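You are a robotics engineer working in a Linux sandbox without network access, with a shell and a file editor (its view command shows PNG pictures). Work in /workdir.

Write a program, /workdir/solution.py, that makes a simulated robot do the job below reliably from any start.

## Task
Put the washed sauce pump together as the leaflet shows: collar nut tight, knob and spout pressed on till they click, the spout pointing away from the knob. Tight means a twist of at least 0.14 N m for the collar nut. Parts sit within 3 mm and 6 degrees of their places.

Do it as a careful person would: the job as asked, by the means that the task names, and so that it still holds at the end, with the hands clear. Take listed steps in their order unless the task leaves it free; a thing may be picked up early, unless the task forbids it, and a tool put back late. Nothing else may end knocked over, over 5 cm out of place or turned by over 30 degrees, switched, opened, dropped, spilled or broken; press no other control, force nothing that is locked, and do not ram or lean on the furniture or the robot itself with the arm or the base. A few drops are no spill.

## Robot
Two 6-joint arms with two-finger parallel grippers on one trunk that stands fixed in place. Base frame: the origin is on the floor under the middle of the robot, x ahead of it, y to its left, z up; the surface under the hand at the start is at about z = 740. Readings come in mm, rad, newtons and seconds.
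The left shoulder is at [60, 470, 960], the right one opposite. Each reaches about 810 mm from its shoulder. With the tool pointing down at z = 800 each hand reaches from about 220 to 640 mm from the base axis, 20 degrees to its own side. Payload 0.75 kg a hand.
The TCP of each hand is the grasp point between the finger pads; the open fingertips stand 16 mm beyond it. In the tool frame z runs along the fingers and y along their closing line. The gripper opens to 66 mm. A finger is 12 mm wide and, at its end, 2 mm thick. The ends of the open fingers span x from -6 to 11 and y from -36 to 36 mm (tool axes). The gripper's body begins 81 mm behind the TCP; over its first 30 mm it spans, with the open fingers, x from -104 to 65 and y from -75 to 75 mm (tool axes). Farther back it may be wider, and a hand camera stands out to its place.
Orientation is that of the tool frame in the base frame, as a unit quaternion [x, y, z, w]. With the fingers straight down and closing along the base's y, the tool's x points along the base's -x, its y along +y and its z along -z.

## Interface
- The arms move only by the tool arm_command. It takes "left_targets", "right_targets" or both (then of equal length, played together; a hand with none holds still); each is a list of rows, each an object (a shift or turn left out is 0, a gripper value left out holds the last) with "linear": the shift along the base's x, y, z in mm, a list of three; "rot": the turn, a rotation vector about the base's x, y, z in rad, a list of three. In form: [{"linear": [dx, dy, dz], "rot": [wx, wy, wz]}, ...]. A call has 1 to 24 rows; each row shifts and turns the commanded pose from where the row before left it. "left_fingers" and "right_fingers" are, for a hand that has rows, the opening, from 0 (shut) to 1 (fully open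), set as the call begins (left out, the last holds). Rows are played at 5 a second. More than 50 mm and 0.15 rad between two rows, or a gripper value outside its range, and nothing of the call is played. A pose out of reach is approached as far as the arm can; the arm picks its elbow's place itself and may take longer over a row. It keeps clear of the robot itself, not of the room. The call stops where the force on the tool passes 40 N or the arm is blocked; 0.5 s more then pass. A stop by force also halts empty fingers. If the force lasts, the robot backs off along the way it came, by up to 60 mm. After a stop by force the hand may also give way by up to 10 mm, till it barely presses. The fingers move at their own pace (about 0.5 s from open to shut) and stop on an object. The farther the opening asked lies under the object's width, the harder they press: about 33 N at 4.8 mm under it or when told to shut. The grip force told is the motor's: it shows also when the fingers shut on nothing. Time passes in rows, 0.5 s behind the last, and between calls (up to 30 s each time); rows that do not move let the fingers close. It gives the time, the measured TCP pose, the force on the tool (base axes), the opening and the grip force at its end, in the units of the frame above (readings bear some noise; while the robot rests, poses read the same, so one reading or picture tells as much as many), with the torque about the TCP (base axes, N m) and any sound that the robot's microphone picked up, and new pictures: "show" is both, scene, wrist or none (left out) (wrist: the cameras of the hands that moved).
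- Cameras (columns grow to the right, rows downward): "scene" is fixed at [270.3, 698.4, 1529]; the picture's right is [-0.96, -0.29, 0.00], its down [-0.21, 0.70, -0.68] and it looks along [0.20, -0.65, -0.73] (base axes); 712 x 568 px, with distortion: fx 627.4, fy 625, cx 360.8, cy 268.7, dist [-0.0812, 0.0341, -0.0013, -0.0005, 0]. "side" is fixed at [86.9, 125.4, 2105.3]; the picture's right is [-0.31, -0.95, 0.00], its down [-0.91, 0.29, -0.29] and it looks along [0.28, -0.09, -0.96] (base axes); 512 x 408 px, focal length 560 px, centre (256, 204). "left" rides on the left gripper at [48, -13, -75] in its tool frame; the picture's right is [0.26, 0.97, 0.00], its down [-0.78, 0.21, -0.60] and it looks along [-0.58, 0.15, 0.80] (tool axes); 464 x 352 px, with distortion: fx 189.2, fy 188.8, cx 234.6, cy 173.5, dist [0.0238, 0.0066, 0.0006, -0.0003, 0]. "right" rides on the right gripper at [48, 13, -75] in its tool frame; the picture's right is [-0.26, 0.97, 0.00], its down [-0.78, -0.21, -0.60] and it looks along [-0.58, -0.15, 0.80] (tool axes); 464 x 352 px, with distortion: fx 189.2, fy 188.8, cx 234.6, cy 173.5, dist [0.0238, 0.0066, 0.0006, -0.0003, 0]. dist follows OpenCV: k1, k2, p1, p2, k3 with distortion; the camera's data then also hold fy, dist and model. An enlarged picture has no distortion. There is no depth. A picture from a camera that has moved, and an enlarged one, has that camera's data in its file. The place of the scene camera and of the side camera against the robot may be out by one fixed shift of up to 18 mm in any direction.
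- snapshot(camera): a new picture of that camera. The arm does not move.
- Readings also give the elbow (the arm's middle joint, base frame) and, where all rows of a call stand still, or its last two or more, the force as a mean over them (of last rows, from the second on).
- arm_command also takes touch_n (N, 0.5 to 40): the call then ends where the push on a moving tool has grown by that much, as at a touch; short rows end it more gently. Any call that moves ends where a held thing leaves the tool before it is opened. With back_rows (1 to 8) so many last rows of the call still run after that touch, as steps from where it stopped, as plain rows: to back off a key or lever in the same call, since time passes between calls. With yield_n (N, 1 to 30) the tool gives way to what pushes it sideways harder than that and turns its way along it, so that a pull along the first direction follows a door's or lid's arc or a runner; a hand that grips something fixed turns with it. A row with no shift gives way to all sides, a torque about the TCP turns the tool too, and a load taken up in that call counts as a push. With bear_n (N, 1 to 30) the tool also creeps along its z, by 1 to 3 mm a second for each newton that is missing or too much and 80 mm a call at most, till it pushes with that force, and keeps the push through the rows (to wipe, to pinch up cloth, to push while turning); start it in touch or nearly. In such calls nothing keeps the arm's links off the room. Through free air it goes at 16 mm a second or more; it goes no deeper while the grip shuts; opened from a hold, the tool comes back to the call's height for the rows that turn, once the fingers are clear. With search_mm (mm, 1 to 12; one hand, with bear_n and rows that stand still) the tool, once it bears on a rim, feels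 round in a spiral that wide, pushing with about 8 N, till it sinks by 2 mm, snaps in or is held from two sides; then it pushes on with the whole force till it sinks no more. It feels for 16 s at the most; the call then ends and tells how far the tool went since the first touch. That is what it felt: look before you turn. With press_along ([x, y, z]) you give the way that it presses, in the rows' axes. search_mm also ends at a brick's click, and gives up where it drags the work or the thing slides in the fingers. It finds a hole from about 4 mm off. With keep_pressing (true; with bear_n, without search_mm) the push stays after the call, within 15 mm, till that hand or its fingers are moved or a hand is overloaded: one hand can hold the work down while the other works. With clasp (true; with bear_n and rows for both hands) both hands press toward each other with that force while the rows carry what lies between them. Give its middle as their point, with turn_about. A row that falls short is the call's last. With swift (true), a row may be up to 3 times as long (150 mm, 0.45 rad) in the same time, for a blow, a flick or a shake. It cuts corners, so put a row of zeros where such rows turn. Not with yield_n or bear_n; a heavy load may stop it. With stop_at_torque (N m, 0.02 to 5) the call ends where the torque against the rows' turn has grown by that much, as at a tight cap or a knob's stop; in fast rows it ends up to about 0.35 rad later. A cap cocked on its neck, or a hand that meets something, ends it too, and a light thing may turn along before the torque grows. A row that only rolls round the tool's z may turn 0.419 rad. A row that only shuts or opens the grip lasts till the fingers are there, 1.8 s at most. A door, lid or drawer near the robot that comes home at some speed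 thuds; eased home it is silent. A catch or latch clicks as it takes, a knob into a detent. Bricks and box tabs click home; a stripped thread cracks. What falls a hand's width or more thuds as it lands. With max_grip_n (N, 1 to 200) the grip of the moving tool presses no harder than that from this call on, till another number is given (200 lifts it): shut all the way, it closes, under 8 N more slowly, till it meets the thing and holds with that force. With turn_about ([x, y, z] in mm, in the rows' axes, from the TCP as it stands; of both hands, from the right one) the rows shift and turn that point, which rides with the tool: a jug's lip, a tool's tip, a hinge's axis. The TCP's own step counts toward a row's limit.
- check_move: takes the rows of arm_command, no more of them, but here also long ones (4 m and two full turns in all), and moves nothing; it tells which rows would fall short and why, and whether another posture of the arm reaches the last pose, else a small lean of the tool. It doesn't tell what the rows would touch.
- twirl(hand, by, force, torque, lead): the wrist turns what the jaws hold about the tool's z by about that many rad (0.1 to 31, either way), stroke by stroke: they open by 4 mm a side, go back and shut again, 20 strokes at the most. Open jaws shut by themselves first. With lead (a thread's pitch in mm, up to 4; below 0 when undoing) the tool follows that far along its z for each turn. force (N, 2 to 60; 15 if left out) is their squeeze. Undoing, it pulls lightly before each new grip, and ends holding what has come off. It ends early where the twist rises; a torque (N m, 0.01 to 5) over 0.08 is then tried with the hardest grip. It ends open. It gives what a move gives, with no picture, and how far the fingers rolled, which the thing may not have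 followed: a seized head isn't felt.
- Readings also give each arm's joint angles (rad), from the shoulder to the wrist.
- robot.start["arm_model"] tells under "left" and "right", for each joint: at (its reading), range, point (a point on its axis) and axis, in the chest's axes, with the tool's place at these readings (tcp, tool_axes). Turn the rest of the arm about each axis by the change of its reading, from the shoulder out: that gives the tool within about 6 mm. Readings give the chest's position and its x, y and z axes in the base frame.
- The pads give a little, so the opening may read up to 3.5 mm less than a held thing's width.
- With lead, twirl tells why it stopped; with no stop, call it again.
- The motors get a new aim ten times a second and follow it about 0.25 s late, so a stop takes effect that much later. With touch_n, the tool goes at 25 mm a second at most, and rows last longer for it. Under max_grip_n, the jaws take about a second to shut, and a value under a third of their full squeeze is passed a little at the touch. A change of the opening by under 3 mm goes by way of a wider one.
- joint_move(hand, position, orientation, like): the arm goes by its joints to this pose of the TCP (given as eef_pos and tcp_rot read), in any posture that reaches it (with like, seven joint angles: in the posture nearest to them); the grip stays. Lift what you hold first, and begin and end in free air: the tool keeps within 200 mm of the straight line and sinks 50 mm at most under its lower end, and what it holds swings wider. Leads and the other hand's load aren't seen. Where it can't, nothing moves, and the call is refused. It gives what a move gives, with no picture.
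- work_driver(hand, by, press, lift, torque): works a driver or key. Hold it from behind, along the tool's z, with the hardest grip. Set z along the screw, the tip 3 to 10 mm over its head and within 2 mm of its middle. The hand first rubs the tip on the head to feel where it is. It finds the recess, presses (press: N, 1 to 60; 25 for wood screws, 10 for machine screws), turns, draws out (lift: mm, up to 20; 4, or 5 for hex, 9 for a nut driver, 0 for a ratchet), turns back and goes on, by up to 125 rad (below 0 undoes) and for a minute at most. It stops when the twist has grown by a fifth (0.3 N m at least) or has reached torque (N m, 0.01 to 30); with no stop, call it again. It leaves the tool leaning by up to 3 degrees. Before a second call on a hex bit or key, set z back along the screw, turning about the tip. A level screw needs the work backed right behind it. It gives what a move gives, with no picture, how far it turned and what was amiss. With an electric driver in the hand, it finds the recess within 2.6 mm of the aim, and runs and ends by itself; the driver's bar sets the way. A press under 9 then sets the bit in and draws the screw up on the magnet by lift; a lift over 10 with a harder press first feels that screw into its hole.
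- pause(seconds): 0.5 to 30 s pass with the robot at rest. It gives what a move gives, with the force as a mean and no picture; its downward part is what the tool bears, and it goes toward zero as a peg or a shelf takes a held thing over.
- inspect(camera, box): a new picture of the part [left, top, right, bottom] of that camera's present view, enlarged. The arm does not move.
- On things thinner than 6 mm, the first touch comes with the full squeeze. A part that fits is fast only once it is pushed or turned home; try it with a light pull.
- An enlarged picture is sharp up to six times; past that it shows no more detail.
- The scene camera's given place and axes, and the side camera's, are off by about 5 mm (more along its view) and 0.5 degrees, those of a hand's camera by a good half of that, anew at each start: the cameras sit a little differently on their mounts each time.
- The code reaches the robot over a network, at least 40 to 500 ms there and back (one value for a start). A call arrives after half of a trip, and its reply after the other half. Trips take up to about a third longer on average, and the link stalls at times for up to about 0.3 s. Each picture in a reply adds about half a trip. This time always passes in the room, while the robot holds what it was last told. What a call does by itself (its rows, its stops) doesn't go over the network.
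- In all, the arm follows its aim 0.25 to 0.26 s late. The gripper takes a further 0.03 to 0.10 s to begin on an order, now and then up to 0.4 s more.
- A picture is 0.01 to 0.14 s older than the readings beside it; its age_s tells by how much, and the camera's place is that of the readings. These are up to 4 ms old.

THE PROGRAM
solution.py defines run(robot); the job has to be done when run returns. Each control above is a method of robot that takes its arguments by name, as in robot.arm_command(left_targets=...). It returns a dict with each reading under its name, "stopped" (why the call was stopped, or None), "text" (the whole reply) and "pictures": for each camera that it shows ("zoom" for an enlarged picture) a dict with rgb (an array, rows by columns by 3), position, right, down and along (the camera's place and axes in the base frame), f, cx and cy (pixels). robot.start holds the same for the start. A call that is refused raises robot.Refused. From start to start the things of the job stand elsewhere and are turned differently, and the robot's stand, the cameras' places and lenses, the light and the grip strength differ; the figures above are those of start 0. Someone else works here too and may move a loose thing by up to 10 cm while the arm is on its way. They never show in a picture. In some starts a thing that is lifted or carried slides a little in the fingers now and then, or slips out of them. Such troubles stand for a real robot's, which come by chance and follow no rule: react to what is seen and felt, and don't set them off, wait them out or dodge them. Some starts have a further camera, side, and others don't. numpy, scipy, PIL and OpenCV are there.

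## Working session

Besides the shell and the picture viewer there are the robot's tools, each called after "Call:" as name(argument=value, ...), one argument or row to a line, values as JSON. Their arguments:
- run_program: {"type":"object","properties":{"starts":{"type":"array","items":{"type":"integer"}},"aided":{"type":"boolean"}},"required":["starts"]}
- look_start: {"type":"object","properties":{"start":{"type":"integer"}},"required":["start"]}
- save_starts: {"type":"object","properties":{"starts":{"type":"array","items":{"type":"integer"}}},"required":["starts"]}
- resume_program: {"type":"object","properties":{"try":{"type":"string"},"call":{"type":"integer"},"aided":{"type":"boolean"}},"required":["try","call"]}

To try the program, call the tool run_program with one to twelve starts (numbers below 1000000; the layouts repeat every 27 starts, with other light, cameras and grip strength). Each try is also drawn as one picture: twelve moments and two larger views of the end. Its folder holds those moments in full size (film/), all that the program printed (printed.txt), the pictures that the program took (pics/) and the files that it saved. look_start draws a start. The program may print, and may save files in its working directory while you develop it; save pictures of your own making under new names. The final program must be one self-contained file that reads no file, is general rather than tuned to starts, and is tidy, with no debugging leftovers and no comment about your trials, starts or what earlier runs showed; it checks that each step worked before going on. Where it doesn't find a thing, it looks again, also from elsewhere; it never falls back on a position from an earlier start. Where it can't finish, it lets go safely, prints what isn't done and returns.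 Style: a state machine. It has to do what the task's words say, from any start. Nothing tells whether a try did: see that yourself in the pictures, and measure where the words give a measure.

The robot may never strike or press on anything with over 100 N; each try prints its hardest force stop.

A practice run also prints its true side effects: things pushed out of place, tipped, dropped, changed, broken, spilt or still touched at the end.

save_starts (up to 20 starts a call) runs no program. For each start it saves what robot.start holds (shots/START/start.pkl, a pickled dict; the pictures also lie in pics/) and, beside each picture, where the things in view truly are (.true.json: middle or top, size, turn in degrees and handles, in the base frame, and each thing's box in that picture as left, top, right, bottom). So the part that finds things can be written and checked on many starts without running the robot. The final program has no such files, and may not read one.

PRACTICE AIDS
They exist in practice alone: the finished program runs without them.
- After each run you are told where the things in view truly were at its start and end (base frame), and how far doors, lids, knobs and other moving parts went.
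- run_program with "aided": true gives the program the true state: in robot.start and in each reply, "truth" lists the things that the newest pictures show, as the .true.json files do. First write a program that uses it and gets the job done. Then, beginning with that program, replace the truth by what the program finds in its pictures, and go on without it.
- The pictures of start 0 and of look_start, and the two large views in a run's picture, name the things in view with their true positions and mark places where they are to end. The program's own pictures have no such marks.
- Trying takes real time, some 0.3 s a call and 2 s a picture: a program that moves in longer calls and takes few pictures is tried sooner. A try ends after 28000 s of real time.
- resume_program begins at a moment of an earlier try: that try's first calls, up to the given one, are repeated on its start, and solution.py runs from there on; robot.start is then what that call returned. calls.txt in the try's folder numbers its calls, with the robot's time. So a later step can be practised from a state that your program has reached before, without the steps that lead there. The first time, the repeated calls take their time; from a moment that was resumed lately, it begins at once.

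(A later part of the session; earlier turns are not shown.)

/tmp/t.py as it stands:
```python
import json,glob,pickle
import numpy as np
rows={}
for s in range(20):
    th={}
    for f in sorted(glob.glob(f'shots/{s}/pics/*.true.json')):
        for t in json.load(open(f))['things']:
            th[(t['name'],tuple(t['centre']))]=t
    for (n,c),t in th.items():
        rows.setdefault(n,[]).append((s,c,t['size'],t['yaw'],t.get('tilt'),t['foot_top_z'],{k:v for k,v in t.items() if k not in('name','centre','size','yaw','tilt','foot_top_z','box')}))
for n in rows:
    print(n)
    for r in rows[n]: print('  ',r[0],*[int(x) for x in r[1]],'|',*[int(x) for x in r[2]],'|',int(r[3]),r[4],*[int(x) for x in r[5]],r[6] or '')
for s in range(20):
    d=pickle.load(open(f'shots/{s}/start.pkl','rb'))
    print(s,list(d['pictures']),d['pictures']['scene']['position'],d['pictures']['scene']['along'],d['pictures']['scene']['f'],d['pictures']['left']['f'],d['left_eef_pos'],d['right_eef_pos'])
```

```bash
cd /workdir; sed -i "s/    for (n,c),t in th.items():/    for (n,c),t in th.items():\n        if 'size' not in t: print(s,t); continue/" /tmp/t.py; python3 /tmp/t.py
```

```text
3 {'name': 'red napkin', 'centre': [436.0, 356.0, 765.0], 'corners': [[363.0, 437.0, 754.0], [374.0, 267.0, 758.0], [487.0, 293.0, 746.0], [481.0, 417.0, 764.0]], 'top_z': 821.0, 'own_corners': [[456.0, 343.0, 743.0], [363.0, 436.0, 743.0], [357.0, 393.0, 743.0], [432.0, 308.0, 743.0]], 'lies_open': 0.24, 'box': [210, 48, 267, 108]}
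4 {'name': 'red napkin', 'centre': [386.0, 506.0, 765.0], 'corners': [[313.0, 587.0, 754.0], [324.0, 417.0, 758.0], [437.0, 443.0, 746.0], [431.0, 567.0, 764.0]], 'top_z': 821.0, 'own_corners': [[406.0, 493.0, 743.0], [313.0, 586.0, 743.0], [307.0, 543.0, 743.0], [382.0, 458.0, 743.0]], 'lies_open': 0.24, 'box': [56, 274, 129, 347]}
6 {'name': 'red napkin', 'centre': [386.0, 456.0, 765.0], 'corners': [[313.0, 537.0, 754.0], [324.0, 367.0, 758.0], [437.0, 393.0, 746.0], [431.0, 517.0, 764.0]], 'top_z': 821.0, 'own_corners': [[406.0, 443.0, 743.0], [313.0, 536.0, 743.0], [307.0, 493.0, 743.0], [382.0, 408.0, 743.0]], 'lies_open': 0.24, 'box': [240, 22, 308, 93]}
8 {'name': 'red napkin', 'centre': [436.0, 406.0, 765.0], 'corners': [[363.0, 487.0, 754.0], [374.0, 317.0, 758.0], [486.0, 344.0, 746.0], [481.0, 467.0, 764.0]], 'top_z': 821.0, 'own_corners': [[456.0, 393.0, 743.0], [363.0, 486.0, 743.0], [357.0, 444.0, 743.0], [431.0, 359.0, 743.0]], 'lies_open': 0.24, 'box': [99, 375, 190, 408]}
9 {'name': 'red napkin', 'centre': [436.0, 456.0, 765.0], 'corners': [[363.0, 537.0, 754.0], [374.0, 367.0, 758.0], [486.0, 394.0, 746.0], [481.0, 517.0, 764.0]], 'top_z': 821.0, 'own_corners': [[456.0, 443.0, 743.0], [363.0, 536.0, 743.0], [357.0, 494.0, 743.0], [431.0, 409.0, 743.0]], 'lies_open': 0.24, 'box': [20, 214, 103, 290]}
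11 {'name': 'red napkin', 'centre': [386.0, 356.0, 765.0], 'corners': [[313.0, 437.0, 754.0], [324.0, 267.0, 758.0], [437.0, 293.0, 746.0], [431.0, 417.0, 764.0]], 'top_z': 821.0, 'own_corners': [[406.0, 343.0, 743.0], [313.0, 436.0, 743.0], [307.0, 393.0, 743.0], [382.0, 308.0, 743.0]], 'lies_open': 0.24, 'box': [21, 170, 93, 230]}
13 {'name': 'red napkin', 'centre': [386.0, 356.0, 765.0], 'corners': [[313.0, 437.0, 754.0], [324.0, 267.0, 758.0], [437.0, 293.0, 746.0], [431.0, 417.0, 764.0]], 'top_z': 821.0, 'own_corners': [[406.0, 343.0, 743.0], [313.0, 436.0, 743.0], [307.0, 393.0, 743.0], [382.0, 308.0, 743.0]], 'lies_open': 0.24, 'box': [15, 51, 83, 134]}
15 {'name': 'red napkin', 'centre': [386.0, 306.0, 765.0], 'corners': [[313.0, 387.0, 754.0], [324.0, 217.0, 758.0], [437.0, 243.0, 746.0], [431.0, 367.0, 764.0]], 'top_z': 821.0, 'own_corners': [[406.0, 293.0, 743.0], [313.0, 386.0, 743.0], [307.0, 343.0, 743.0], [382.0, 258.0, 743.0]], 'lies_open': 0.24, 'box': [149, 324, 220, 404]}
16 {'name': 'red napkin', 'centre': [386.0, 506.0, 765.0], 'corners': [[313.0, 587.0, 754.0], [324.0, 417.0, 758.0], [436.0, 444.0, 746.0], [431.0, 567.0, 764.0]], 'top_z': 821.0, 'own_corners': [[406.0, 493.0, 743.0], [313.0, 586.0, 743.0], [307.0, 543.0, 743.0], [381.0, 459.0, 743.0]], 'lies_open': 0.24, 'box': [378, 240, 461, 314]}
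17 {'name': 'red napkin', 'centre': [386.0, 506.0, 765.0], 'corners': [[313.0, 587.0, 754.0], [324.0, 417.0, 758.0], [436.0, 444.0, 746.0], [431.0, 567.0, 764.0]], 'top_z': 821.0, 'own_corners': [[406.0, 493.0, 743.0], [313.0, 586.0, 743.0], [307.0, 543.0, 743.0], [381.0, 459.0, 743.0]], 'lies_open': 0.24, 'box': [300, 303, 380, 387]}
pump body
   0 448 -167 808 | 88 39 112 | -40 0 752 864 
   1 542 -192 808 | 88 39 112 | -141 0 752 864 
   2 577 -174 808 | 88 39 112 | 25 0 752 864 
   3 571 -272 808 | 88 39 112 | -166 0 752 864 
   4 476 -210 808 | 88 39 112 | -115 0 752 864 
   5 577 -229 808 | 88 39 112 | -73 0 752 864 
   6 561 -184 808 | 88 39 112 | -63 0 752 864 
   7 543 -343 808 | 88 39 112 | -35 0 752 864 
   8 623 -164 808 | 88 39 112 | 3 0 752 864 
   9 626 -260 808 | 88 39 112 | -79 0 752 864 
   10 630 -170 806 | 88 39 112 | 49 16 740 872 
   11 574 -379 808 | 88 39 112 | -107 0 752 864 
   12 590 -204 808 | 88 39 112 | 140 0 752 864 
   13 607 -316 808 | 88 39 112 | -116 0 752 864 
   14 381 105 808 | 88 39 112 | 81 0 752 864 
   15 691 -225 759 | 88 39 112 | 114 89 738 780 
   16 601 -101 808 | 88 39 112 | -55 0 752 864 
   17 581 -116 808 | 88 39 112 | -120 0 752 864 
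   18 476 -316 808 | 88 39 112 | 35 0 752 864 
   19 359 -29 796 | 88 39 112 | -95 0 740 852 
jar lid
   0 524 284 768 | 152 102 32 | 103 0 752 784 
   1 545 357 768 | 152 102 32 | 104 0 752 784 
   2 535 307 768 | 152 102 32 | -74 0 752 784 
   3 591 155 768 | 152 102 32 | -96 0 752 784 
   4 346 119 768 | 152 102 32 | -175 0 752 784 
   5 593 206 768 | 152 102 32 | 28 0 752 784 
   6 572 195 768 | 152 102 32 | 150 0 752 784 
   7 550 157 768 | 152 102 32 | -176 0 752 784 
   8 657 123 768 | 152 102 32 | 28 0 752 784 
   9 608 220 768 | 152 102 32 | -5 0 752 784 
   10 633 259 766 | 152 102 32 | 172 8 738 793 
   11 611 163 768 | 152 102 32 | 168 0 752 784 
   12 703 270 768 | 152 102 32 | -124 0 752 784 
   13 555 81 768 | 152 102 32 | -176 0 752 784 
   14 561 275 768 | 152 102 32 | 57 0 752 784 
   15 535 55 768 | 152 102 32 | -90 0 752 784 
   16 552 271 768 | 152 102 32 | -40 0 752 784 
   17 568 313 768 | 152 102 32 | 96 0 752 784 
   18 585 155 768 | 152 102 32 | -90 0 752 784 
   19 611 279 768 | 152 102 32 | -44 0 752 784 
valve ball
   0 390 -42 766 | 14 14 14 | 90 0 759 773 
   0 390 -95 766 | 14 14 14 | 90 0 759 773 
   1 390 -42 766 | 14 14 14 | 90 0 759 773 
   1 390 -95 766 | 14 14 14 | 90 0 759 773 
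   2 390 -42 766 | 14 14 14 | 90 0 759 773 
   2 390 -95 766 | 14 14 14 | 90 0 759 773 
   3 440 -192 766 | 14 14 14 | 90 0 759 773 
   3 440 -245 766 | 14 14 14 | 90 0 759 773 
   4 390 -42 766 | 14 14 14 | 90 0 759 773 
   4 390 -95 766 | 14 14 14 | 90 0 759 773 
   5 390 -92 766 | 14 14 14 | 90 0 759 773 
   5 390 -145 766 | 14 14 14 | 90 0 759 773 
   6 390 -92 766 | 14 14 14 | 90 0 759 773 
   6 390 -145 766 | 14 14 14 | 90 0 759 773 
   7 390 -142 766 | 14 14 14 | 90 0 759 773 
   7 390 -195 766 | 14 14 14 | 90 0 759 773 
   8 440 -142 766 | 14 14 14 | 90 0 759 773 
   8 440 -195 766 | 14 14 14 | 90 0 759 773 
   9 440 -92 766 | 14 14 14 | 90 0 759 773 
   9 440 -145 766 | 14 14 14 | 90 0 759 773 
   10 390 -42 766 | 14 14 14 | 90 0 759 773 
   10 390 -95 766 | 14 14 14 | 90 0 759 773 
   11 390 -192 766 | 14 14 14 | 90 0 759 773 
   11 390 -245 766 | 14 14 14 | 90 0 759 773 
   12 490 -42 766 | 14 14 14 | 90 0 759 773 
   12 490 -95 766 | 14 14 14 | 90 0 759 773 
   13 390 -192 766 | 14 14 14 | 90 0 759 773 
   13 390 -245 766 | 14 14 14 | 90 0 759 773 
   14 390 -42 766 | 14 14 14 | 90 0 759 773 
   14 390 -95 766 | 14 14 14 | 90 0 759 773 
   15 390 -242 766 | 14 14 14 | 90 0 759 773 
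   15 390 -295 766 | 14 14 14 | 90 0 759 773 
   16 390 -42 766 | 14 14 14 | 90 0 759 773 
   16 390 -95 766 | 14 14 14 | 90 0 759 773 
   17 390 -42 766 | 14 14 14 | 90 0 759 773 
   17 390 -95 766 | 14 14 14 | 90 0 759 773 
   18 440 -142 766 | 14 14 14 | 90 0 759 773 
   18 440 -195 766 | 14 14 14 | 90 0 759 773 
   19 440 -92 766 | 14 14 14 | 90 0 759 773 
   19 440 -145 766 | 14 14 14 | 90 0 759 773 
pump spring
   0 529 161 774 | 24 23 45 | 3 0 752 797 
   1 449 199 774 | 24 23 45 | 18 0 752 797 
   2 350 54 774 | 24 23 45 | 142 0 752 797 
   3 367 -17 762 | 24 23 45 | 34 0 740 785 
   4 307 296 751 | 24 23 45 | -90 90 740 763 
   5 444 345 764 | 24 23 45 | 80 0 742 787 
   6 388 332 764 | 24 23 45 | -180 7 740 787 
   7 298 205 762 | 24 23 45 | 143 0 740 785 
   8 366 178 762 | 24 23 45 | -109 0 740 785 
   9 351 157 762 | 24 23 45 | 9 0 740 785 
   10 336 199 774 | 24 23 45 | -158 0 752 797 
   11 436 121 774 | 24 23 45 | -7 0 752 797 
   12 393 117 762 | 24 23 45 | 115 0 740 785 
   13 309 195 751 | 24 23 45 | -89 90 735 767 
   14 308 -46 751 | 24 23 45 | 90 90 735 767 
   15 370 -207 774 | 24 23 45 | 136 0 752 797 
   16 316 216 762 | 24 23 45 | 35 0 740 785 
   17 297 202 762 | 24 23 45 | -140 0 740 785 
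   18 347 226 762 | 24 23 45 | -169 0 740 785 
   19 366 161 762 | 24 23 45 | 175 0 740 785 
pump plunger
   0 310 368 787 | 25 25 94 | 118 0 740 834 
   1 630 189 787 | 25 25 94 | -180 0 740 834 
   2 309 -15 787 | 25 25 94 | 157 0 740 834 
   3 447 -154 799 | 25 25 94 | 39 0 752 846 
   4 425 335 799 | 25 25 94 | 21 0 752 846 
   5 352 100 799 | 25 25 94 | -128 0 752 846 
   6 606 22 799 | 25 25 94 | -121 0 752 846 
   7 383 149 799 | 25 25 94 | 84 0 752 846 
   8 398 118 799 | 25 25 94 | 28 0 752 846 
   9 486 203 799 | 25 25 94 | 41 0 752 846 
   10 440 264 799 | 25 25 94 | 9 0 752 846 
   11 442 -128 799 | 25 25 94 | 127 0 752 846 
   12 364 -38 747 | 25 25 94 | 84 99 723 771 
   13 322 -42 787 | 25 25 94 | -174 0 740 834 
   14 613 135 799 | 25 25 94 | -115 0 752 846 
   15 628 77 787 | 25 25 94 | 61 0 740 834 
   16 303 54 787 | 25 25 94 | 115 0 740 834 
   17 471 293 799 | 25 25 94 | -85 0 752 846 
   18 663 182 799 | 25 25 94 | 99 0 752 846 
   19 681 26 787 | 25 25 94 | 16 0 740 834 
portion ring
   0 590 -123 758 | 22 21 12 | -50 0 752 764 
   0 317 142 746 | 22 21 12 | 1 0 740 752 
   1 324 112 746 | 22 21 12 | -40 0 740 752 
   1 310 4 746 | 22 21 12 | 135 0 740 752 
   2 472 -222 758 | 22 21 12 | -150 0 752 764 
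   2 425 -168 758 | 22 21 12 | -93 0 752 764 
   3 495 170 758 | 22 21 12 | -26 0 752 764 
   3 479 104 758 | 22 21 12 | 136 0 752 764 
   4 635 110 746 | 22 21 12 | -60 0 740 752 
   4 347 -214 758 | 22 21 12 | -73 0 752 764 
   5 443 291 758 | 22 21 12 | 80 0 752 764 
   5 346 -204 758 | 22 21 12 | 127 0 752 764 
   6 313 240 746 | 22 21 12 | -5 0 740 752 
   6 346 -122 758 | 22 21 12 | 17 0 752 764 
   7 470 -174 758 | 22 21 12 | -44 0 752 764 
   7 603 -45 758 | 22 21 12 | 109 0 752 764 
   8 497 172 758 | 22 21 12 | 155 0 752 764 
   8 536 -218 758 | 22 21 12 | -67 0 752 764 
   9 463 262 758 | 22 21 12 | -46 0 752 764 
   9 502 -254 758 | 22 21 12 | 30 0 752 764 
   10 453 344 758 | 22 21 12 | 110 0 752 764 
   10 517 -83 758 | 22 21 12 | -84 0 752 764 
   11 607 -238 758 | 22 21 12 | -66 0 752 764 
   11 310 -163 746 | 22 21 12 | -34 0 740 752 
   12 452 -127 758 | 22 21 12 | 94 0 752 764 
   12 527 -87 758 | 22 21 12 | -72 0 752 764 
   13 378 -1 758 | 22 21 12 | -60 0 752 764 
   13 336 -97 758 | 22 21 12 | -50 0 752 764 
   14 610 60 758 | 22 21 12 | 122 0 752 764 
   14 303 124 746 | 22 21 12 | 164 0 740 752 
   15 364 -77 758 | 22 21 12 | 76 0 752 764 
   15 595 -394 758 | 22 21 12 | 57 0 752 764 
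   16 449 -26 758 | 22 21 12 | -104 0 752 764 
   16 507 -242 758 | 22 21 12 | -76 0 752 764 
   17 629 105 746 | 22 21 12 | -167 0 740 752 
   17 500 188 758 | 22 21 12 | -98 0 752 764 
   18 387 51 758 | 22 21 12 | -116 0 752 764 
   18 366 -59 746 | 22 21 12 | -177 0 740 752 
   19 374 -285 746 | 22 21 12 | -178 0 740 752 
   19 467 114 758 | 22 21 12 | -15 0 752 764 
collar nut
   0 316 47 760 | 45 45 28 | -180 18 740 780 
   1 515 189 766 | 45 45 28 | 81 0 752 779 
   2 310 190 754 | 45 45 28 | -157 0 740 767 
   3 390 76 766 | 45 45 28 | -103 0 752 779 
   4 319 -18 761 | 45 45 28 | -21 21 738 784 
   5 298 39 754 | 45 45 28 | -121 0 740 767 
   6 370 6 766 | 45 45 28 | -120 0 752 779 
   7 451 -254 766 | 45 45 28 | -97 0 752 779 
   8 359 -118 754 | 45 45 28 | -50 0 740 767 
   9 388 -147 766 | 45 45 28 | -116 0 752 779 
   10 628 104 762 | 45 45 28 | -147 23 737 786 
   11 319 -29 761 | 45 45 28 | 79 21 738 783 
   12 532 216 766 | 45 45 28 | -21 0 752 779 
   13 475 -242 766 | 45 45 28 | 79 0 752 779 
   14 308 223 754 | 45 45 28 | 60 0 740 767 
   15 316 100 760 | 45 45 28 | -161 19 738 782 
   16 293 321 754 | 45 45 28 | 59 0 740 767 
   17 353 143 766 | 45 45 28 | -168 0 752 779 
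   18 615 -191 766 | 45 45 28 | 50 0 752 779 
   19 368 -168 761 | 45 45 28 | -93 20 740 782 
plunger knob
   0 287 216 751 | 36 36 22 | -90 180 740 762 
   1 410 342 763 | 36 36 22 | 158 0 752 774 
   2 410 183 764 | 36 36 22 | -119 4 751 777 
   3 402 200 763 | 36 36 22 | -18 0 752 774 
   4 490 378 752 | 36 36 22 | 47 5 739 766 
   5 341 195 763 | 36 36 22 | 123 0 752 774 
   6 299 68 751 | 36 36 22 | 110 0 740 762 
   7 415 230 763 | 36 36 22 | -94 0 752 774 
   8 479 243 763 | 36 36 22 | 30 0 752 774 
   9 394 268 763 | 36 36 22 | 167 0 752 774 
   10 337 340 763 | 36 36 22 | -180 0 752 774 
   11 441 172 763 | 36 36 22 | -66 0 752 774 
   12 454 253 763 | 36 36 22 | -111 0 752 774 
   13 430 86 763 | 36 36 22 | -137 0 752 774 
   14 355 375 754 | 36 36 22 | 149 16 737 772 
   15 446 175 754 | 36 36 22 | -4 15 738 770 
   16 374 304 763 | 36 36 22 | 163 0 752 774 
   17 434 186 763 | 36 36 22 | 11 0 752 774 
   18 370 105 754 | 36 36 22 | 25 16 737 772 
   19 484 288 763 | 36 36 22 | 38 0 752 774 
pump spout
   0 610 49 764 | 88 24 68 | -89 103 744 783 
   1 353 -197 764 | 88 24 68 | 149 103 744 783 
   2 464 -77 764 | 88 24 68 | -30 103 744 783 
   3 543 -396 764 | 88 24 68 | -166 103 744 783 
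   4 591 -123 762 | 88 24 68 | -145 23 713 811 
   5 471 -229 764 | 88 24 68 | 145 103 744 783 
   6 330 -225 762 | 88 24 68 | -1 23 713 811 
   7 590 -197 760 | 88 24 68 | 23 90 743 777 
   8 598 -298 764 | 88 24 68 | 57 103 744 783 
   9 392 -246 762 | 88 24 68 | 66 23 713 811 
   10 405 36 764 | 88 24 68 | 132 103 744 783 
   11 435 -386 764 | 88 24 68 | -169 103 744 783 
   12 435 -191 760 | 88 24 68 | -48 107 727 792 
   13 297 -210 750 | 88 24 68 | 131 81 727 773 
   14 449 -253 762 | 88 24 68 | 58 103 729 795 
   15 378 -411 764 | 88 24 68 | 86 103 744 783 
   16 342 -82 762 | 88 24 68 | 6 23 713 811 
   17 350 -193 755 | 88 24 68 | -6 83 737 774 
   18 377 -370 751 | 88 24 68 | -28 100 732 770 
   19 593 -277 762 | 88 24 68 | 145 94 744 779 
sauce jar
   0 525 50 799 | 150 100 95 | -90 0 752 847 
   1 525 50 799 | 150 100 95 | -90 0 752 847 
   2 525 50 799 | 150 100 95 | -90 0 752 847 
   3 575 -100 799 | 150 100 95 | -90 0 752 847 
   4 525 50 799 | 150 100 95 | -90 0 752 847 
   5 525 0 799 | 150 100 95 | -90 0 752 847 
   6 525 0 799 | 150 100 95 | -90 0 752 847 
   7 525 -50 799 | 150 100 95 | -90 0 752 847 
   8 575 -50 799 | 150 100 95 | -90 0 752 847 
   9 575 0 799 | 150 100 95 | -90 0 752 847 
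   10 525 50 799 | 150 100 95 | -90 0 752 847 
   11 525 -100 799 | 150 100 95 | -90 0 752 847 
   12 625 50 799 | 150 100 95 | -90 0 752 847 
   13 525 -100 799 | 150 100 95 | -90 0 752 847 
   14 525 50 799 | 150 100 95 | -90 0 752 847 
   15 525 -150 799 | 150 100 95 | -90 0 752 847 
   16 525 50 799 | 150 100 95 | -90 0 752 847 
   17 525 50 799 | 150 100 95 | -90 0 752 847 
   18 575 -50 799 | 150 100 95 | -90 0 752 847 
   19 575 0 799 | 150 100 95 | -90 0 752 847 
draining board
   0 475 50 757 | 620 280 34 | -90 0 740 774 
   1 475 50 757 | 620 280 34 | -90 0 740 774 
   2 475 50 757 | 620 280 34 | -90 0 740 774 
   3 525 -100 757 | 620 280 34 | -90 0 740 774 
   4 475 50 757 | 620 280 34 | -90 0 740 774 
   5 475 0 757 | 620 280 34 | -90 0 740 774 
   6 475 0 757 | 620 280 34 | -90 0 740 774 
   7 475 -50 757 | 620 280 34 | -90 0 740 774 
   8 525 -50 757 | 620 280 34 | -90 0 740 774 
   9 525 0 757 | 620 280 34 | -90 0 740 774 
   10 475 50 757 | 620 280 34 | -90 0 740 774 
   11 475 -100 757 | 620 280 34 | -90 0 740 774 
   12 575 50 757 | 620 280 34 | -90 0 740 774 
   13 475 -100 757 | 620 280 34 | -90 0 740 774 
   14 475 50 757 | 620 280 34 | -90 0 740 774 
   15 475 -150 757 | 620 280 34 | -90 0 740 774 
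   16 475 50 757 | 620 280 34 | -90 0 740 774 
   17 475 50 757 | 620 280 34 | -90 0 740 774 
   18 525 -50 757 | 620 280 34 | -90 0 740 774 
   19 525 0 757 | 620 280 34 | -90 0 740 774 
folded teal t-shirt
   2 478 -514 769 | 286 372 20 | -89 0 760 779 
   2 495 -509 749 | 286 372 20 | -91 0 736 762 
   7 478 -614 769 | 286 372 20 | -89 0 760 779 
   7 495 -609 749 | 286 372 20 | -91 0 736 762 
   13 478 -664 769 | 286 372 20 | -89 0 760 779 
   13 495 -659 749 | 286 372 20 | -91 0 736 762 
   15 478 -714 769 | 286 372 20 | -89 0 760 779 
   15 495 -709 749 | 286 372 20 | -91 0 736 762 
   17 478 -514 769 | 286 372 20 | -89 0 760 779 
   17 495 -509 749 | 286 372 20 | -91 0 736 762 
0 ['scene', 'right', 'left', 'side'] [ 270.3  698.4 1529. ] [ 0.2008 -0.6531 -0.7302] 627.4 189.2 [329.7, 127.4, 1039.7] [328.6, -127.9, 990.3]
1 ['scene', 'right', 'left', 'side'] [-329.6  658.2 2233.6] [ 0.4677 -0.3684 -0.8034] 734.2 189.2 [259.7, 129.5, 1087.7] [327.1, -132.7, 990.4]
2 ['scene', 'right', 'left', 'side'] [ 241.2  726.  1480.8] [ 0.3143 -0.6756 -0.6669] 652.2 189.2 [338.1, 104.8, 1045.4] [356.5, -216.6, 1060.1]
3 ['scene', 'right', 'left', 'side'] [ 324.2  934.8 1612.9] [ 0.1504 -0.7867 -0.5987] 734.2 189.2 [341.4, 90.9, 988.9] [292.2, -199.9, 1105.7]
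4 ['scene', 'right', 'left', 'side'] [ 259.4  721.2 1483.7] [ 0.2137 -0.6812 -0.7002] 646.1 189.2 [362.2, 209.3, 1052.3] [259.5, -128.2, 1093.2]
5 ['scene', 'right', 'left', 'side'] [ 698.1 -529.9 1539.9] [-0.2819  0.5809 -0.7636] 630.0 189.2 [272.4, 98.6, 1070.3] [276.8, -81.2, 1062.7]
6 ['scene', 'right', 'left', 'side'] [ 123.2 1064.4 1551. ] [ 0.328  -0.7737 -0.542 ] 734.2 189.2 [311.3, 168.5, 1041.6] [319.1, -151.1, 1037.3]
7 ['scene', 'right', 'left', 'side'] [ 411.2 1294.7 1700. ] [ 0.0305 -0.8542 -0.519 ] 734.2 189.2 [352.9, 8.2, 987.6] [408.5, -306.5, 1038.7]
8 ['scene', 'right', 'left', 'side'] [ 682.1 -642.2 1485.8] [-0.2332  0.6233 -0.7464] 608.8 189.2 [337.7, 104.3, 1035.3] [319.8, -149.9, 1032.3]
9 ['scene', 'right', 'left', 'side'] [ 632.1 -472.6 1637. ] [-0.2296  0.4579 -0.8588] 579.1 189.2 [341.4, 90.4, 989.6] [297.0, -192.6, 1109.5]
10 ['scene', 'right', 'left', 'side'] [ 458.3 -501.9 1528.1] [ 0.0027  0.6677 -0.7445] 595.7 189.2 [302.8, 185.3, 1098.5] [273.9, -89.4, 1052.9]
11 ['scene', 'right', 'left', 'side'] [ 698.7  371.3 1632.3] [-0.2841 -0.4854 -0.8268] 506.0 189.2 [353.1, -3.5, 977.9] [346.6, -391.2, 1111.9]
12 ['scene', 'right', 'left', 'side'] [ 416.8  660.8 1517. ] [ 0.1742 -0.6716 -0.7202] 641.8 189.2 [337.7, 102.3, 989.8] [324.2, -139.2, 990.7]
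13 ['scene', 'right', 'left', 'side'] [-529.1  842.5 1827.3] [ 0.5578 -0.5909 -0.5828] 734.2 189.2 [352.2, 16.4, 988.0] [417.6, -398.9, 1089.3]
14 ['scene', 'right', 'left', 'side'] [ 780.7  429.1 1649.9] [-0.421  -0.3701 -0.8281] 720.2 189.2 [326.7, 134.8, 1036.5] [271.4, -99.9, 1054.1]
15 ['scene', 'right', 'left', 'side'] [ 233.7  616.7 1390.2] [ 0.2185 -0.7853 -0.5793] 665.9 189.2 [286.8, -25.1, 987.1] [372.9, -385.7, 1037.9]
16 ['scene', 'right', 'left', 'side'] [ 196.1  715.1 1434.9] [ 0.2835 -0.6911 -0.6649] 613.9 189.2 [312.9, 166.4, 1043.0] [332.1, -117.3, 990.3]
17 ['scene', 'right', 'left', 'side'] [ 230.4  783.5 1370.5] [ 0.2342 -0.791  -0.5653] 626.7 189.2 [330.8, 125.2, 989.9] [380.8, -170.0, 989.8]
18 ['scene', 'right', 'left', 'side'] [ 728.9  920.2 1591.8] [-0.1869 -0.793  -0.5798] 734.2 189.2 [349.9, 44.6, 1017.6] [355.4, -219.6, 1052.9]
19 ['scene', 'right', 'left', 'side'] [ 322.3  603.2 1538.1] [ 0.2159 -0.6003 -0.7701] 650.5 189.2 [286.8, 35.8, 1052.4] [352.9, -223.5, 1025.8]
```

```bash
cd /workdir; mkdir -p dev v; cat > dev/mont.py <<'E'
import sys,cv2,numpy as np
def mont(ims,cols,out,w=None,labels=None):
    ims=[cv2.imread(i) if isinstance(i,str) else i for i in ims]
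    if w: ims=[cv2.resize(i,(w,int(i.shape[0]*w/i.shape[1])),interpolation=cv2.INTER_AREA if w<i.shape[1] else cv2.INTER_CUBIC) for i in ims]
    H=max(i.shape[0] for i in ims);W=max(i.shape[1] for i in ims)
    rows=(len(ims)+cols-1)//cols
    M=np.zeros((rows*H,cols*W,3),np.uint8)
    for k,i in enumerate(ims):
        if i.ndim==2: i=cv2.cvtColor(i,cv2.COLOR_GRAY2BGR)
        i=i.copy()
        if labels: cv2.putText(i,str(labels[k]),(3,14),0,0.5,(0,255,255),1)
        M[k//cols*H:k//cols*H+i.shape[0],k%cols*W:k%cols*W+i.shape[1]]=i
    cv2.imwrite(out,M)
if __name__=='__main__':
    out,cols,w=sys.argv[1],int(sys.argv[2]),int(sys.argv[3])
    fs=sys.argv[4:]
    mont(fs,cols,out,w or None,[f.split('/')[1][-8:]+':'+f.split('/')[-1][:-4] for f in fs])
E
python3 dev/mont.py v/a.png 3 600 shots/{1,3,4,5,7,10,12,13,15}/pics/000_scene.png
```

```text
(no output)
```

View /workdir/v/a.png

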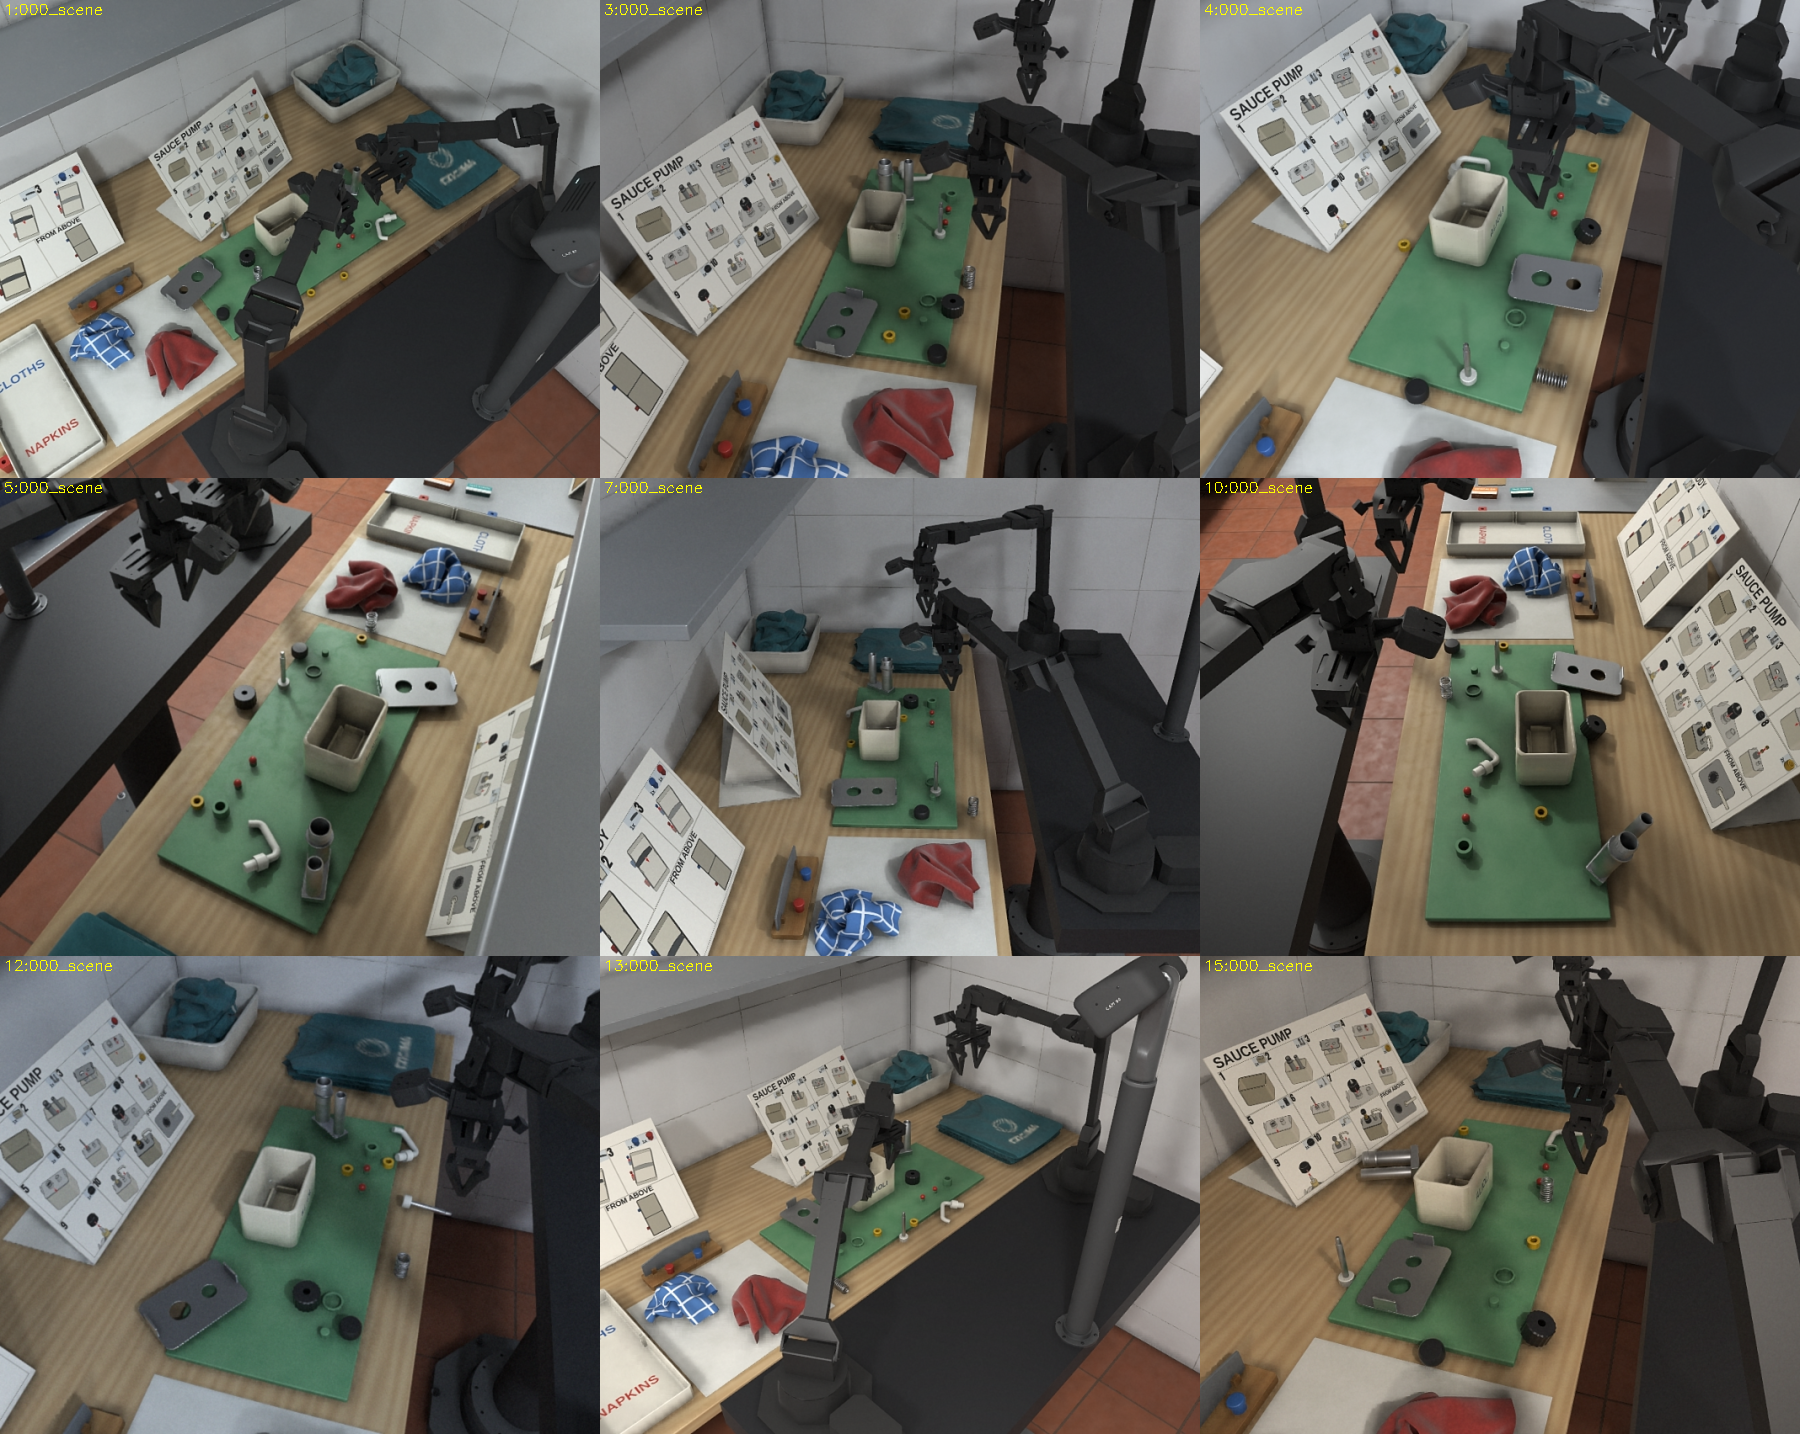

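```bash
cd /workdir; cat > solution.py <<'E'
import time, numpy as np
def run(robot):
    t=time.time()
    r=robot.arm_command(left_targets=[{"linear":[25,-10,0]}]*6, show='wrist')
    print(r['text'], time.time()-t); t=time.time()
    r=robot.arm_command(left_targets=[{"linear":[10,0,-5],'rot':[0,-0.1,0]}]*6, show='none')
    print(r['text'], time.time()-t); t=time.time()
    r=robot.snapshot(camera='left')
    print(r['text'], time.time()-t); t=time.time()
    for y in (0,1,2):
      for x in (0,1,2,3):
        r=robot.inspect(camera='left', box=[50+x*80,40+y*65,50+x*80+100,40+y*65+76])
    print(r['text'], time.time()-t); t=time.time()
    print(r.keys())
E
```

```text
(no output)
```

Call:
run_program(
  starts=[0],
  aided=true,
)

```text
start 0: the program ran to its end; ended at 6 s after 15 calls; force stops 0; side effects: none; picture: runs/003_start0/film.png
truly, at the start (base frame, mm): pump body middle [448.0, -167.0, 808.0], turned -40.0 degrees; jar lid middle [524.0, 284.0, 768.0], turned 103.0 degrees; valve ball middle [390.0, -42.0, 766.0], turned 90.0 degrees; valve ball middle [390.0, -95.0, 766.0], turned 90.0 degrees; pump spring middle [529.0, 161.0, 774.0], turned 3.0 degrees; pump plunger middle [310.0, 368.0, 787.0], turned 118.0 degrees; portion ring middle [590.0, -123.0, 758.0], turned -50.0 degrees; portion ring middle [317.0, 142.0, 746.0], turned 1.0 degrees; collar nut middle [316.0, 47.0, 760.0], turned -180.0 degrees; plunger knob middle [287.0, 216.0, 751.0], turned -90.0 degrees; pump spout middle [610.0, 49.0, 764.0], turned -89.0 degrees; sauce jar middle [525.0, 50.0, 799.0], turned -90.0 degrees; draining board middle [475.0, 50.0, 757.0], turned -90.0 degrees
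truly, at the end (base frame, mm): pump body middle [448.0, -167.0, 808.0], turned -40.0 degrees; jar lid middle [524.0, 284.0, 768.0], turned 103.0 degrees; valve ball middle [390.0, -42.0, 766.0], turned 90.0 degrees; valve ball middle [390.0, -95.0, 766.0], turned 90.0 degrees; pump spring middle [529.0, 161.0, 774.0], turned 3.0 degrees; pump plunger middle [310.0, 368.0, 787.0], turned 118.0 degrees; portion ring middle [590.0, -123.0, 758.0], turned -50.0 degrees; portion ring middle [317.0, 142.0, 746.0], turned 1.0 degrees; collar nut middle [316.0, 47.0, 760.0], turned -180.0 degrees; plunger knob middle [287.0, 216.0, 751.0], turned -90.0 degrees; pump spout middle [610.0, 49.0, 764.0], turned -89.0 degrees; sauce jar middle [525.0, 50.0, 799.0], turned -90.0 degrees; draining board middle [475.0, 50.0, 757.0], turned -90.0 degrees; leaflet middle [855.0, 59.0, 873.0], turned -80.0 degrees
t: 1.6
left_eef_pos: [430.1, 86.2, 1038.7]
left_tcp_rot: [0.002, 1.0, 0.008, -0.008]
left_wrist_force: [-4.4, 3.5, -0.1]
left_ft_torque: [-0.04, 0.0, 0.09]
left_gripper_width: 66.0
left_grasp_force: 0.0
left_joint angles: [0.803, 0.867, 0.0, 0.257, 0.0, 2.04, 0.799]
left_elbow: [246.0, 278.0, 1109.1]
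left hand out of reach, approached as far as the arm can: row 5 (row 5: the arm is stretched; short by 25.0 mm and 0.0 rad)
right_eef_pos: [328.1, -127.6, 990.3]
right_tcp_rot: [-0.003, 1.0, -0.007, -0.008]
right_wrist_force: [-1.0, -0.2, 0.0]
right_ft_torque: [-0.05, -0.03, -0.07]
right_gripper_width: 66.0
right_grasp_force: 0.2
right_joint angles: [0.904, 0.286, 0.0, 1.422, 0.003, 1.454, 0.899]
right_elbow: [147.9, -358.8, 1230.8]
left joints allow a turn about the tool's z of: [3.84, -2.269]
chest position: [0.1, 0.1, 959.9]
chest axes: [[1.0, 0.0, 0.0], [0.0, 1.0, 0.0], [0.0, 0.0, 1.0]] 2.090027093887329
t: 3.5
left_eef_pos: [493.8, 87.4, 994.6]
left_tcp_rot: [0.005, 0.96, 0.014, 0.279]
left_wrist_force: [8.6, -9.4, 1.5]
left_ft_torque: [0.02, 0.04, -0.04]
left_gripper_width: 66.0
left_grasp_force: 0.1
left_joint angles: [0.871, 0.55, 0.0, 1.091, -0.478, 1.175, 0.974]
left_elbow: [194.0, 311.0, 1185.2]
right_eef_pos: [328.1, -127.6, 990.3]
right_tcp_rot: [-0.002, 1.0, -0.007, -0.008]
right_wrist_force: [-0.7, -0.8, -0.5]
right_ft_torque: [-0.06, -0.05, -0.08]
right_gripper_width: 66.0
right_grasp_force: 0.1
right_joint angles: [0.904, 0.286, 0.0, 1.422, 0.005, 1.454, 0.899]
right_elbow: [147.9, -358.8, 1230.8]
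left joints allow a turn about the tool's z of: [4.014, -2.094]
chest position: [0.1, 0.1, 959.9]
chest axes: [[1.0, 0.0, 0.0], [0.0, 1.0, 0.0], [0.0, 0.0, 1.0]] 1.1752610206604004
taken 0.9307732582092285
4.68 times; it has an f, cx and cy of its own 6.8854451179504395
dict_keys(['stopped', 'text', '4.68 times; it has an f, cx and cy of its own', 'truth', 'pictures'])
```

```bash
cd /workdir; cat runs/003*/printed.txt; python3 dev/mont.py v/a.png 4 0 runs/003*/pics/*zoom.png runs/003*/pics/00[12]_left.png
```

```text
t: 1.6
left_eef_pos: [430.1, 86.2, 1038.7]
left_tcp_rot: [0.002, 1.0, 0.008, -0.008]
left_wrist_force: [-4.4, 3.5, -0.1]
left_ft_torque: [-0.04, 0.0, 0.09]
left_gripper_width: 66.0
left_grasp_force: 0.0
left_joint angles: [0.803, 0.867, 0.0, 0.257, 0.0, 2.04, 0.799]
left_elbow: [246.0, 278.0, 1109.1]
left hand out of reach, approached as far as the arm can: row 5 (row 5: the arm is stretched; short by 25.0 mm and 0.0 rad)
right_eef_pos: [328.1, -127.6, 990.3]
right_tcp_rot: [-0.003, 1.0, -0.007, -0.008]
right_wrist_force: [-1.0, -0.2, 0.0]
right_ft_torque: [-0.05, -0.03, -0.07]
right_gripper_width: 66.0
right_grasp_force: 0.2
right_joint angles: [0.904, 0.286, 0.0, 1.422, 0.003, 1.454, 0.899]
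right_elbow: [147.9, -358.8, 1230.8]
left joints allow a turn about the tool's z of: [3.84, -2.269]
chest position: [0.1, 0.1, 959.9]
chest axes: [[1.0, 0.0, 0.0], [0.0, 1.0, 0.0], [0.0, 0.0, 1.0]] 2.090027093887329
t: 3.5
left_eef_pos: [493.8, 87.4, 994.6]
left_tcp_rot: [0.005, 0.96, 0.014, 0.279]
left_wrist_force: [8.6, -9.4, 1.5]
left_ft_torque: [0.02, 0.04, -0.04]
left_gripper_width: 66.0
left_grasp_force: 0.1
left_joint angles: [0.871, 0.55, 0.0, 1.091, -0.478, 1.175, 0.974]
left_elbow: [194.0, 311.0, 1185.2]
right_eef_pos: [328.1, -127.6, 990.3]
right_tcp_rot: [-0.002, 1.0, -0.007, -0.008]
right_wrist_force: [-0.7, -0.8, -0.5]
right_ft_torque: [-0.06, -0.05, -0.08]
right_gripper_width: 66.0
right_grasp_force: 0.1
right_joint angles: [0.904, 0.286, 0.0, 1.422, 0.005, 1.454, 0.899]
right_elbow: [147.9, -358.8, 1230.8]
left joints allow a turn about the tool's z of: [4.014, -2.094]
chest position: [0.1, 0.1, 959.9]
chest axes: [[1.0, 0.0, 0.0], [0.0, 1.0, 0.0], [0.0, 0.0, 1.0]] 1.1752610206604004
taken 0.9307732582092285
4.68 times; it has an f, cx and cy of its own 6.8854451179504395
dict_keys(['stopped', 'text', '4.68 times; it has an f, cx and cy of its own', 'truth', 'pictures'])
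```

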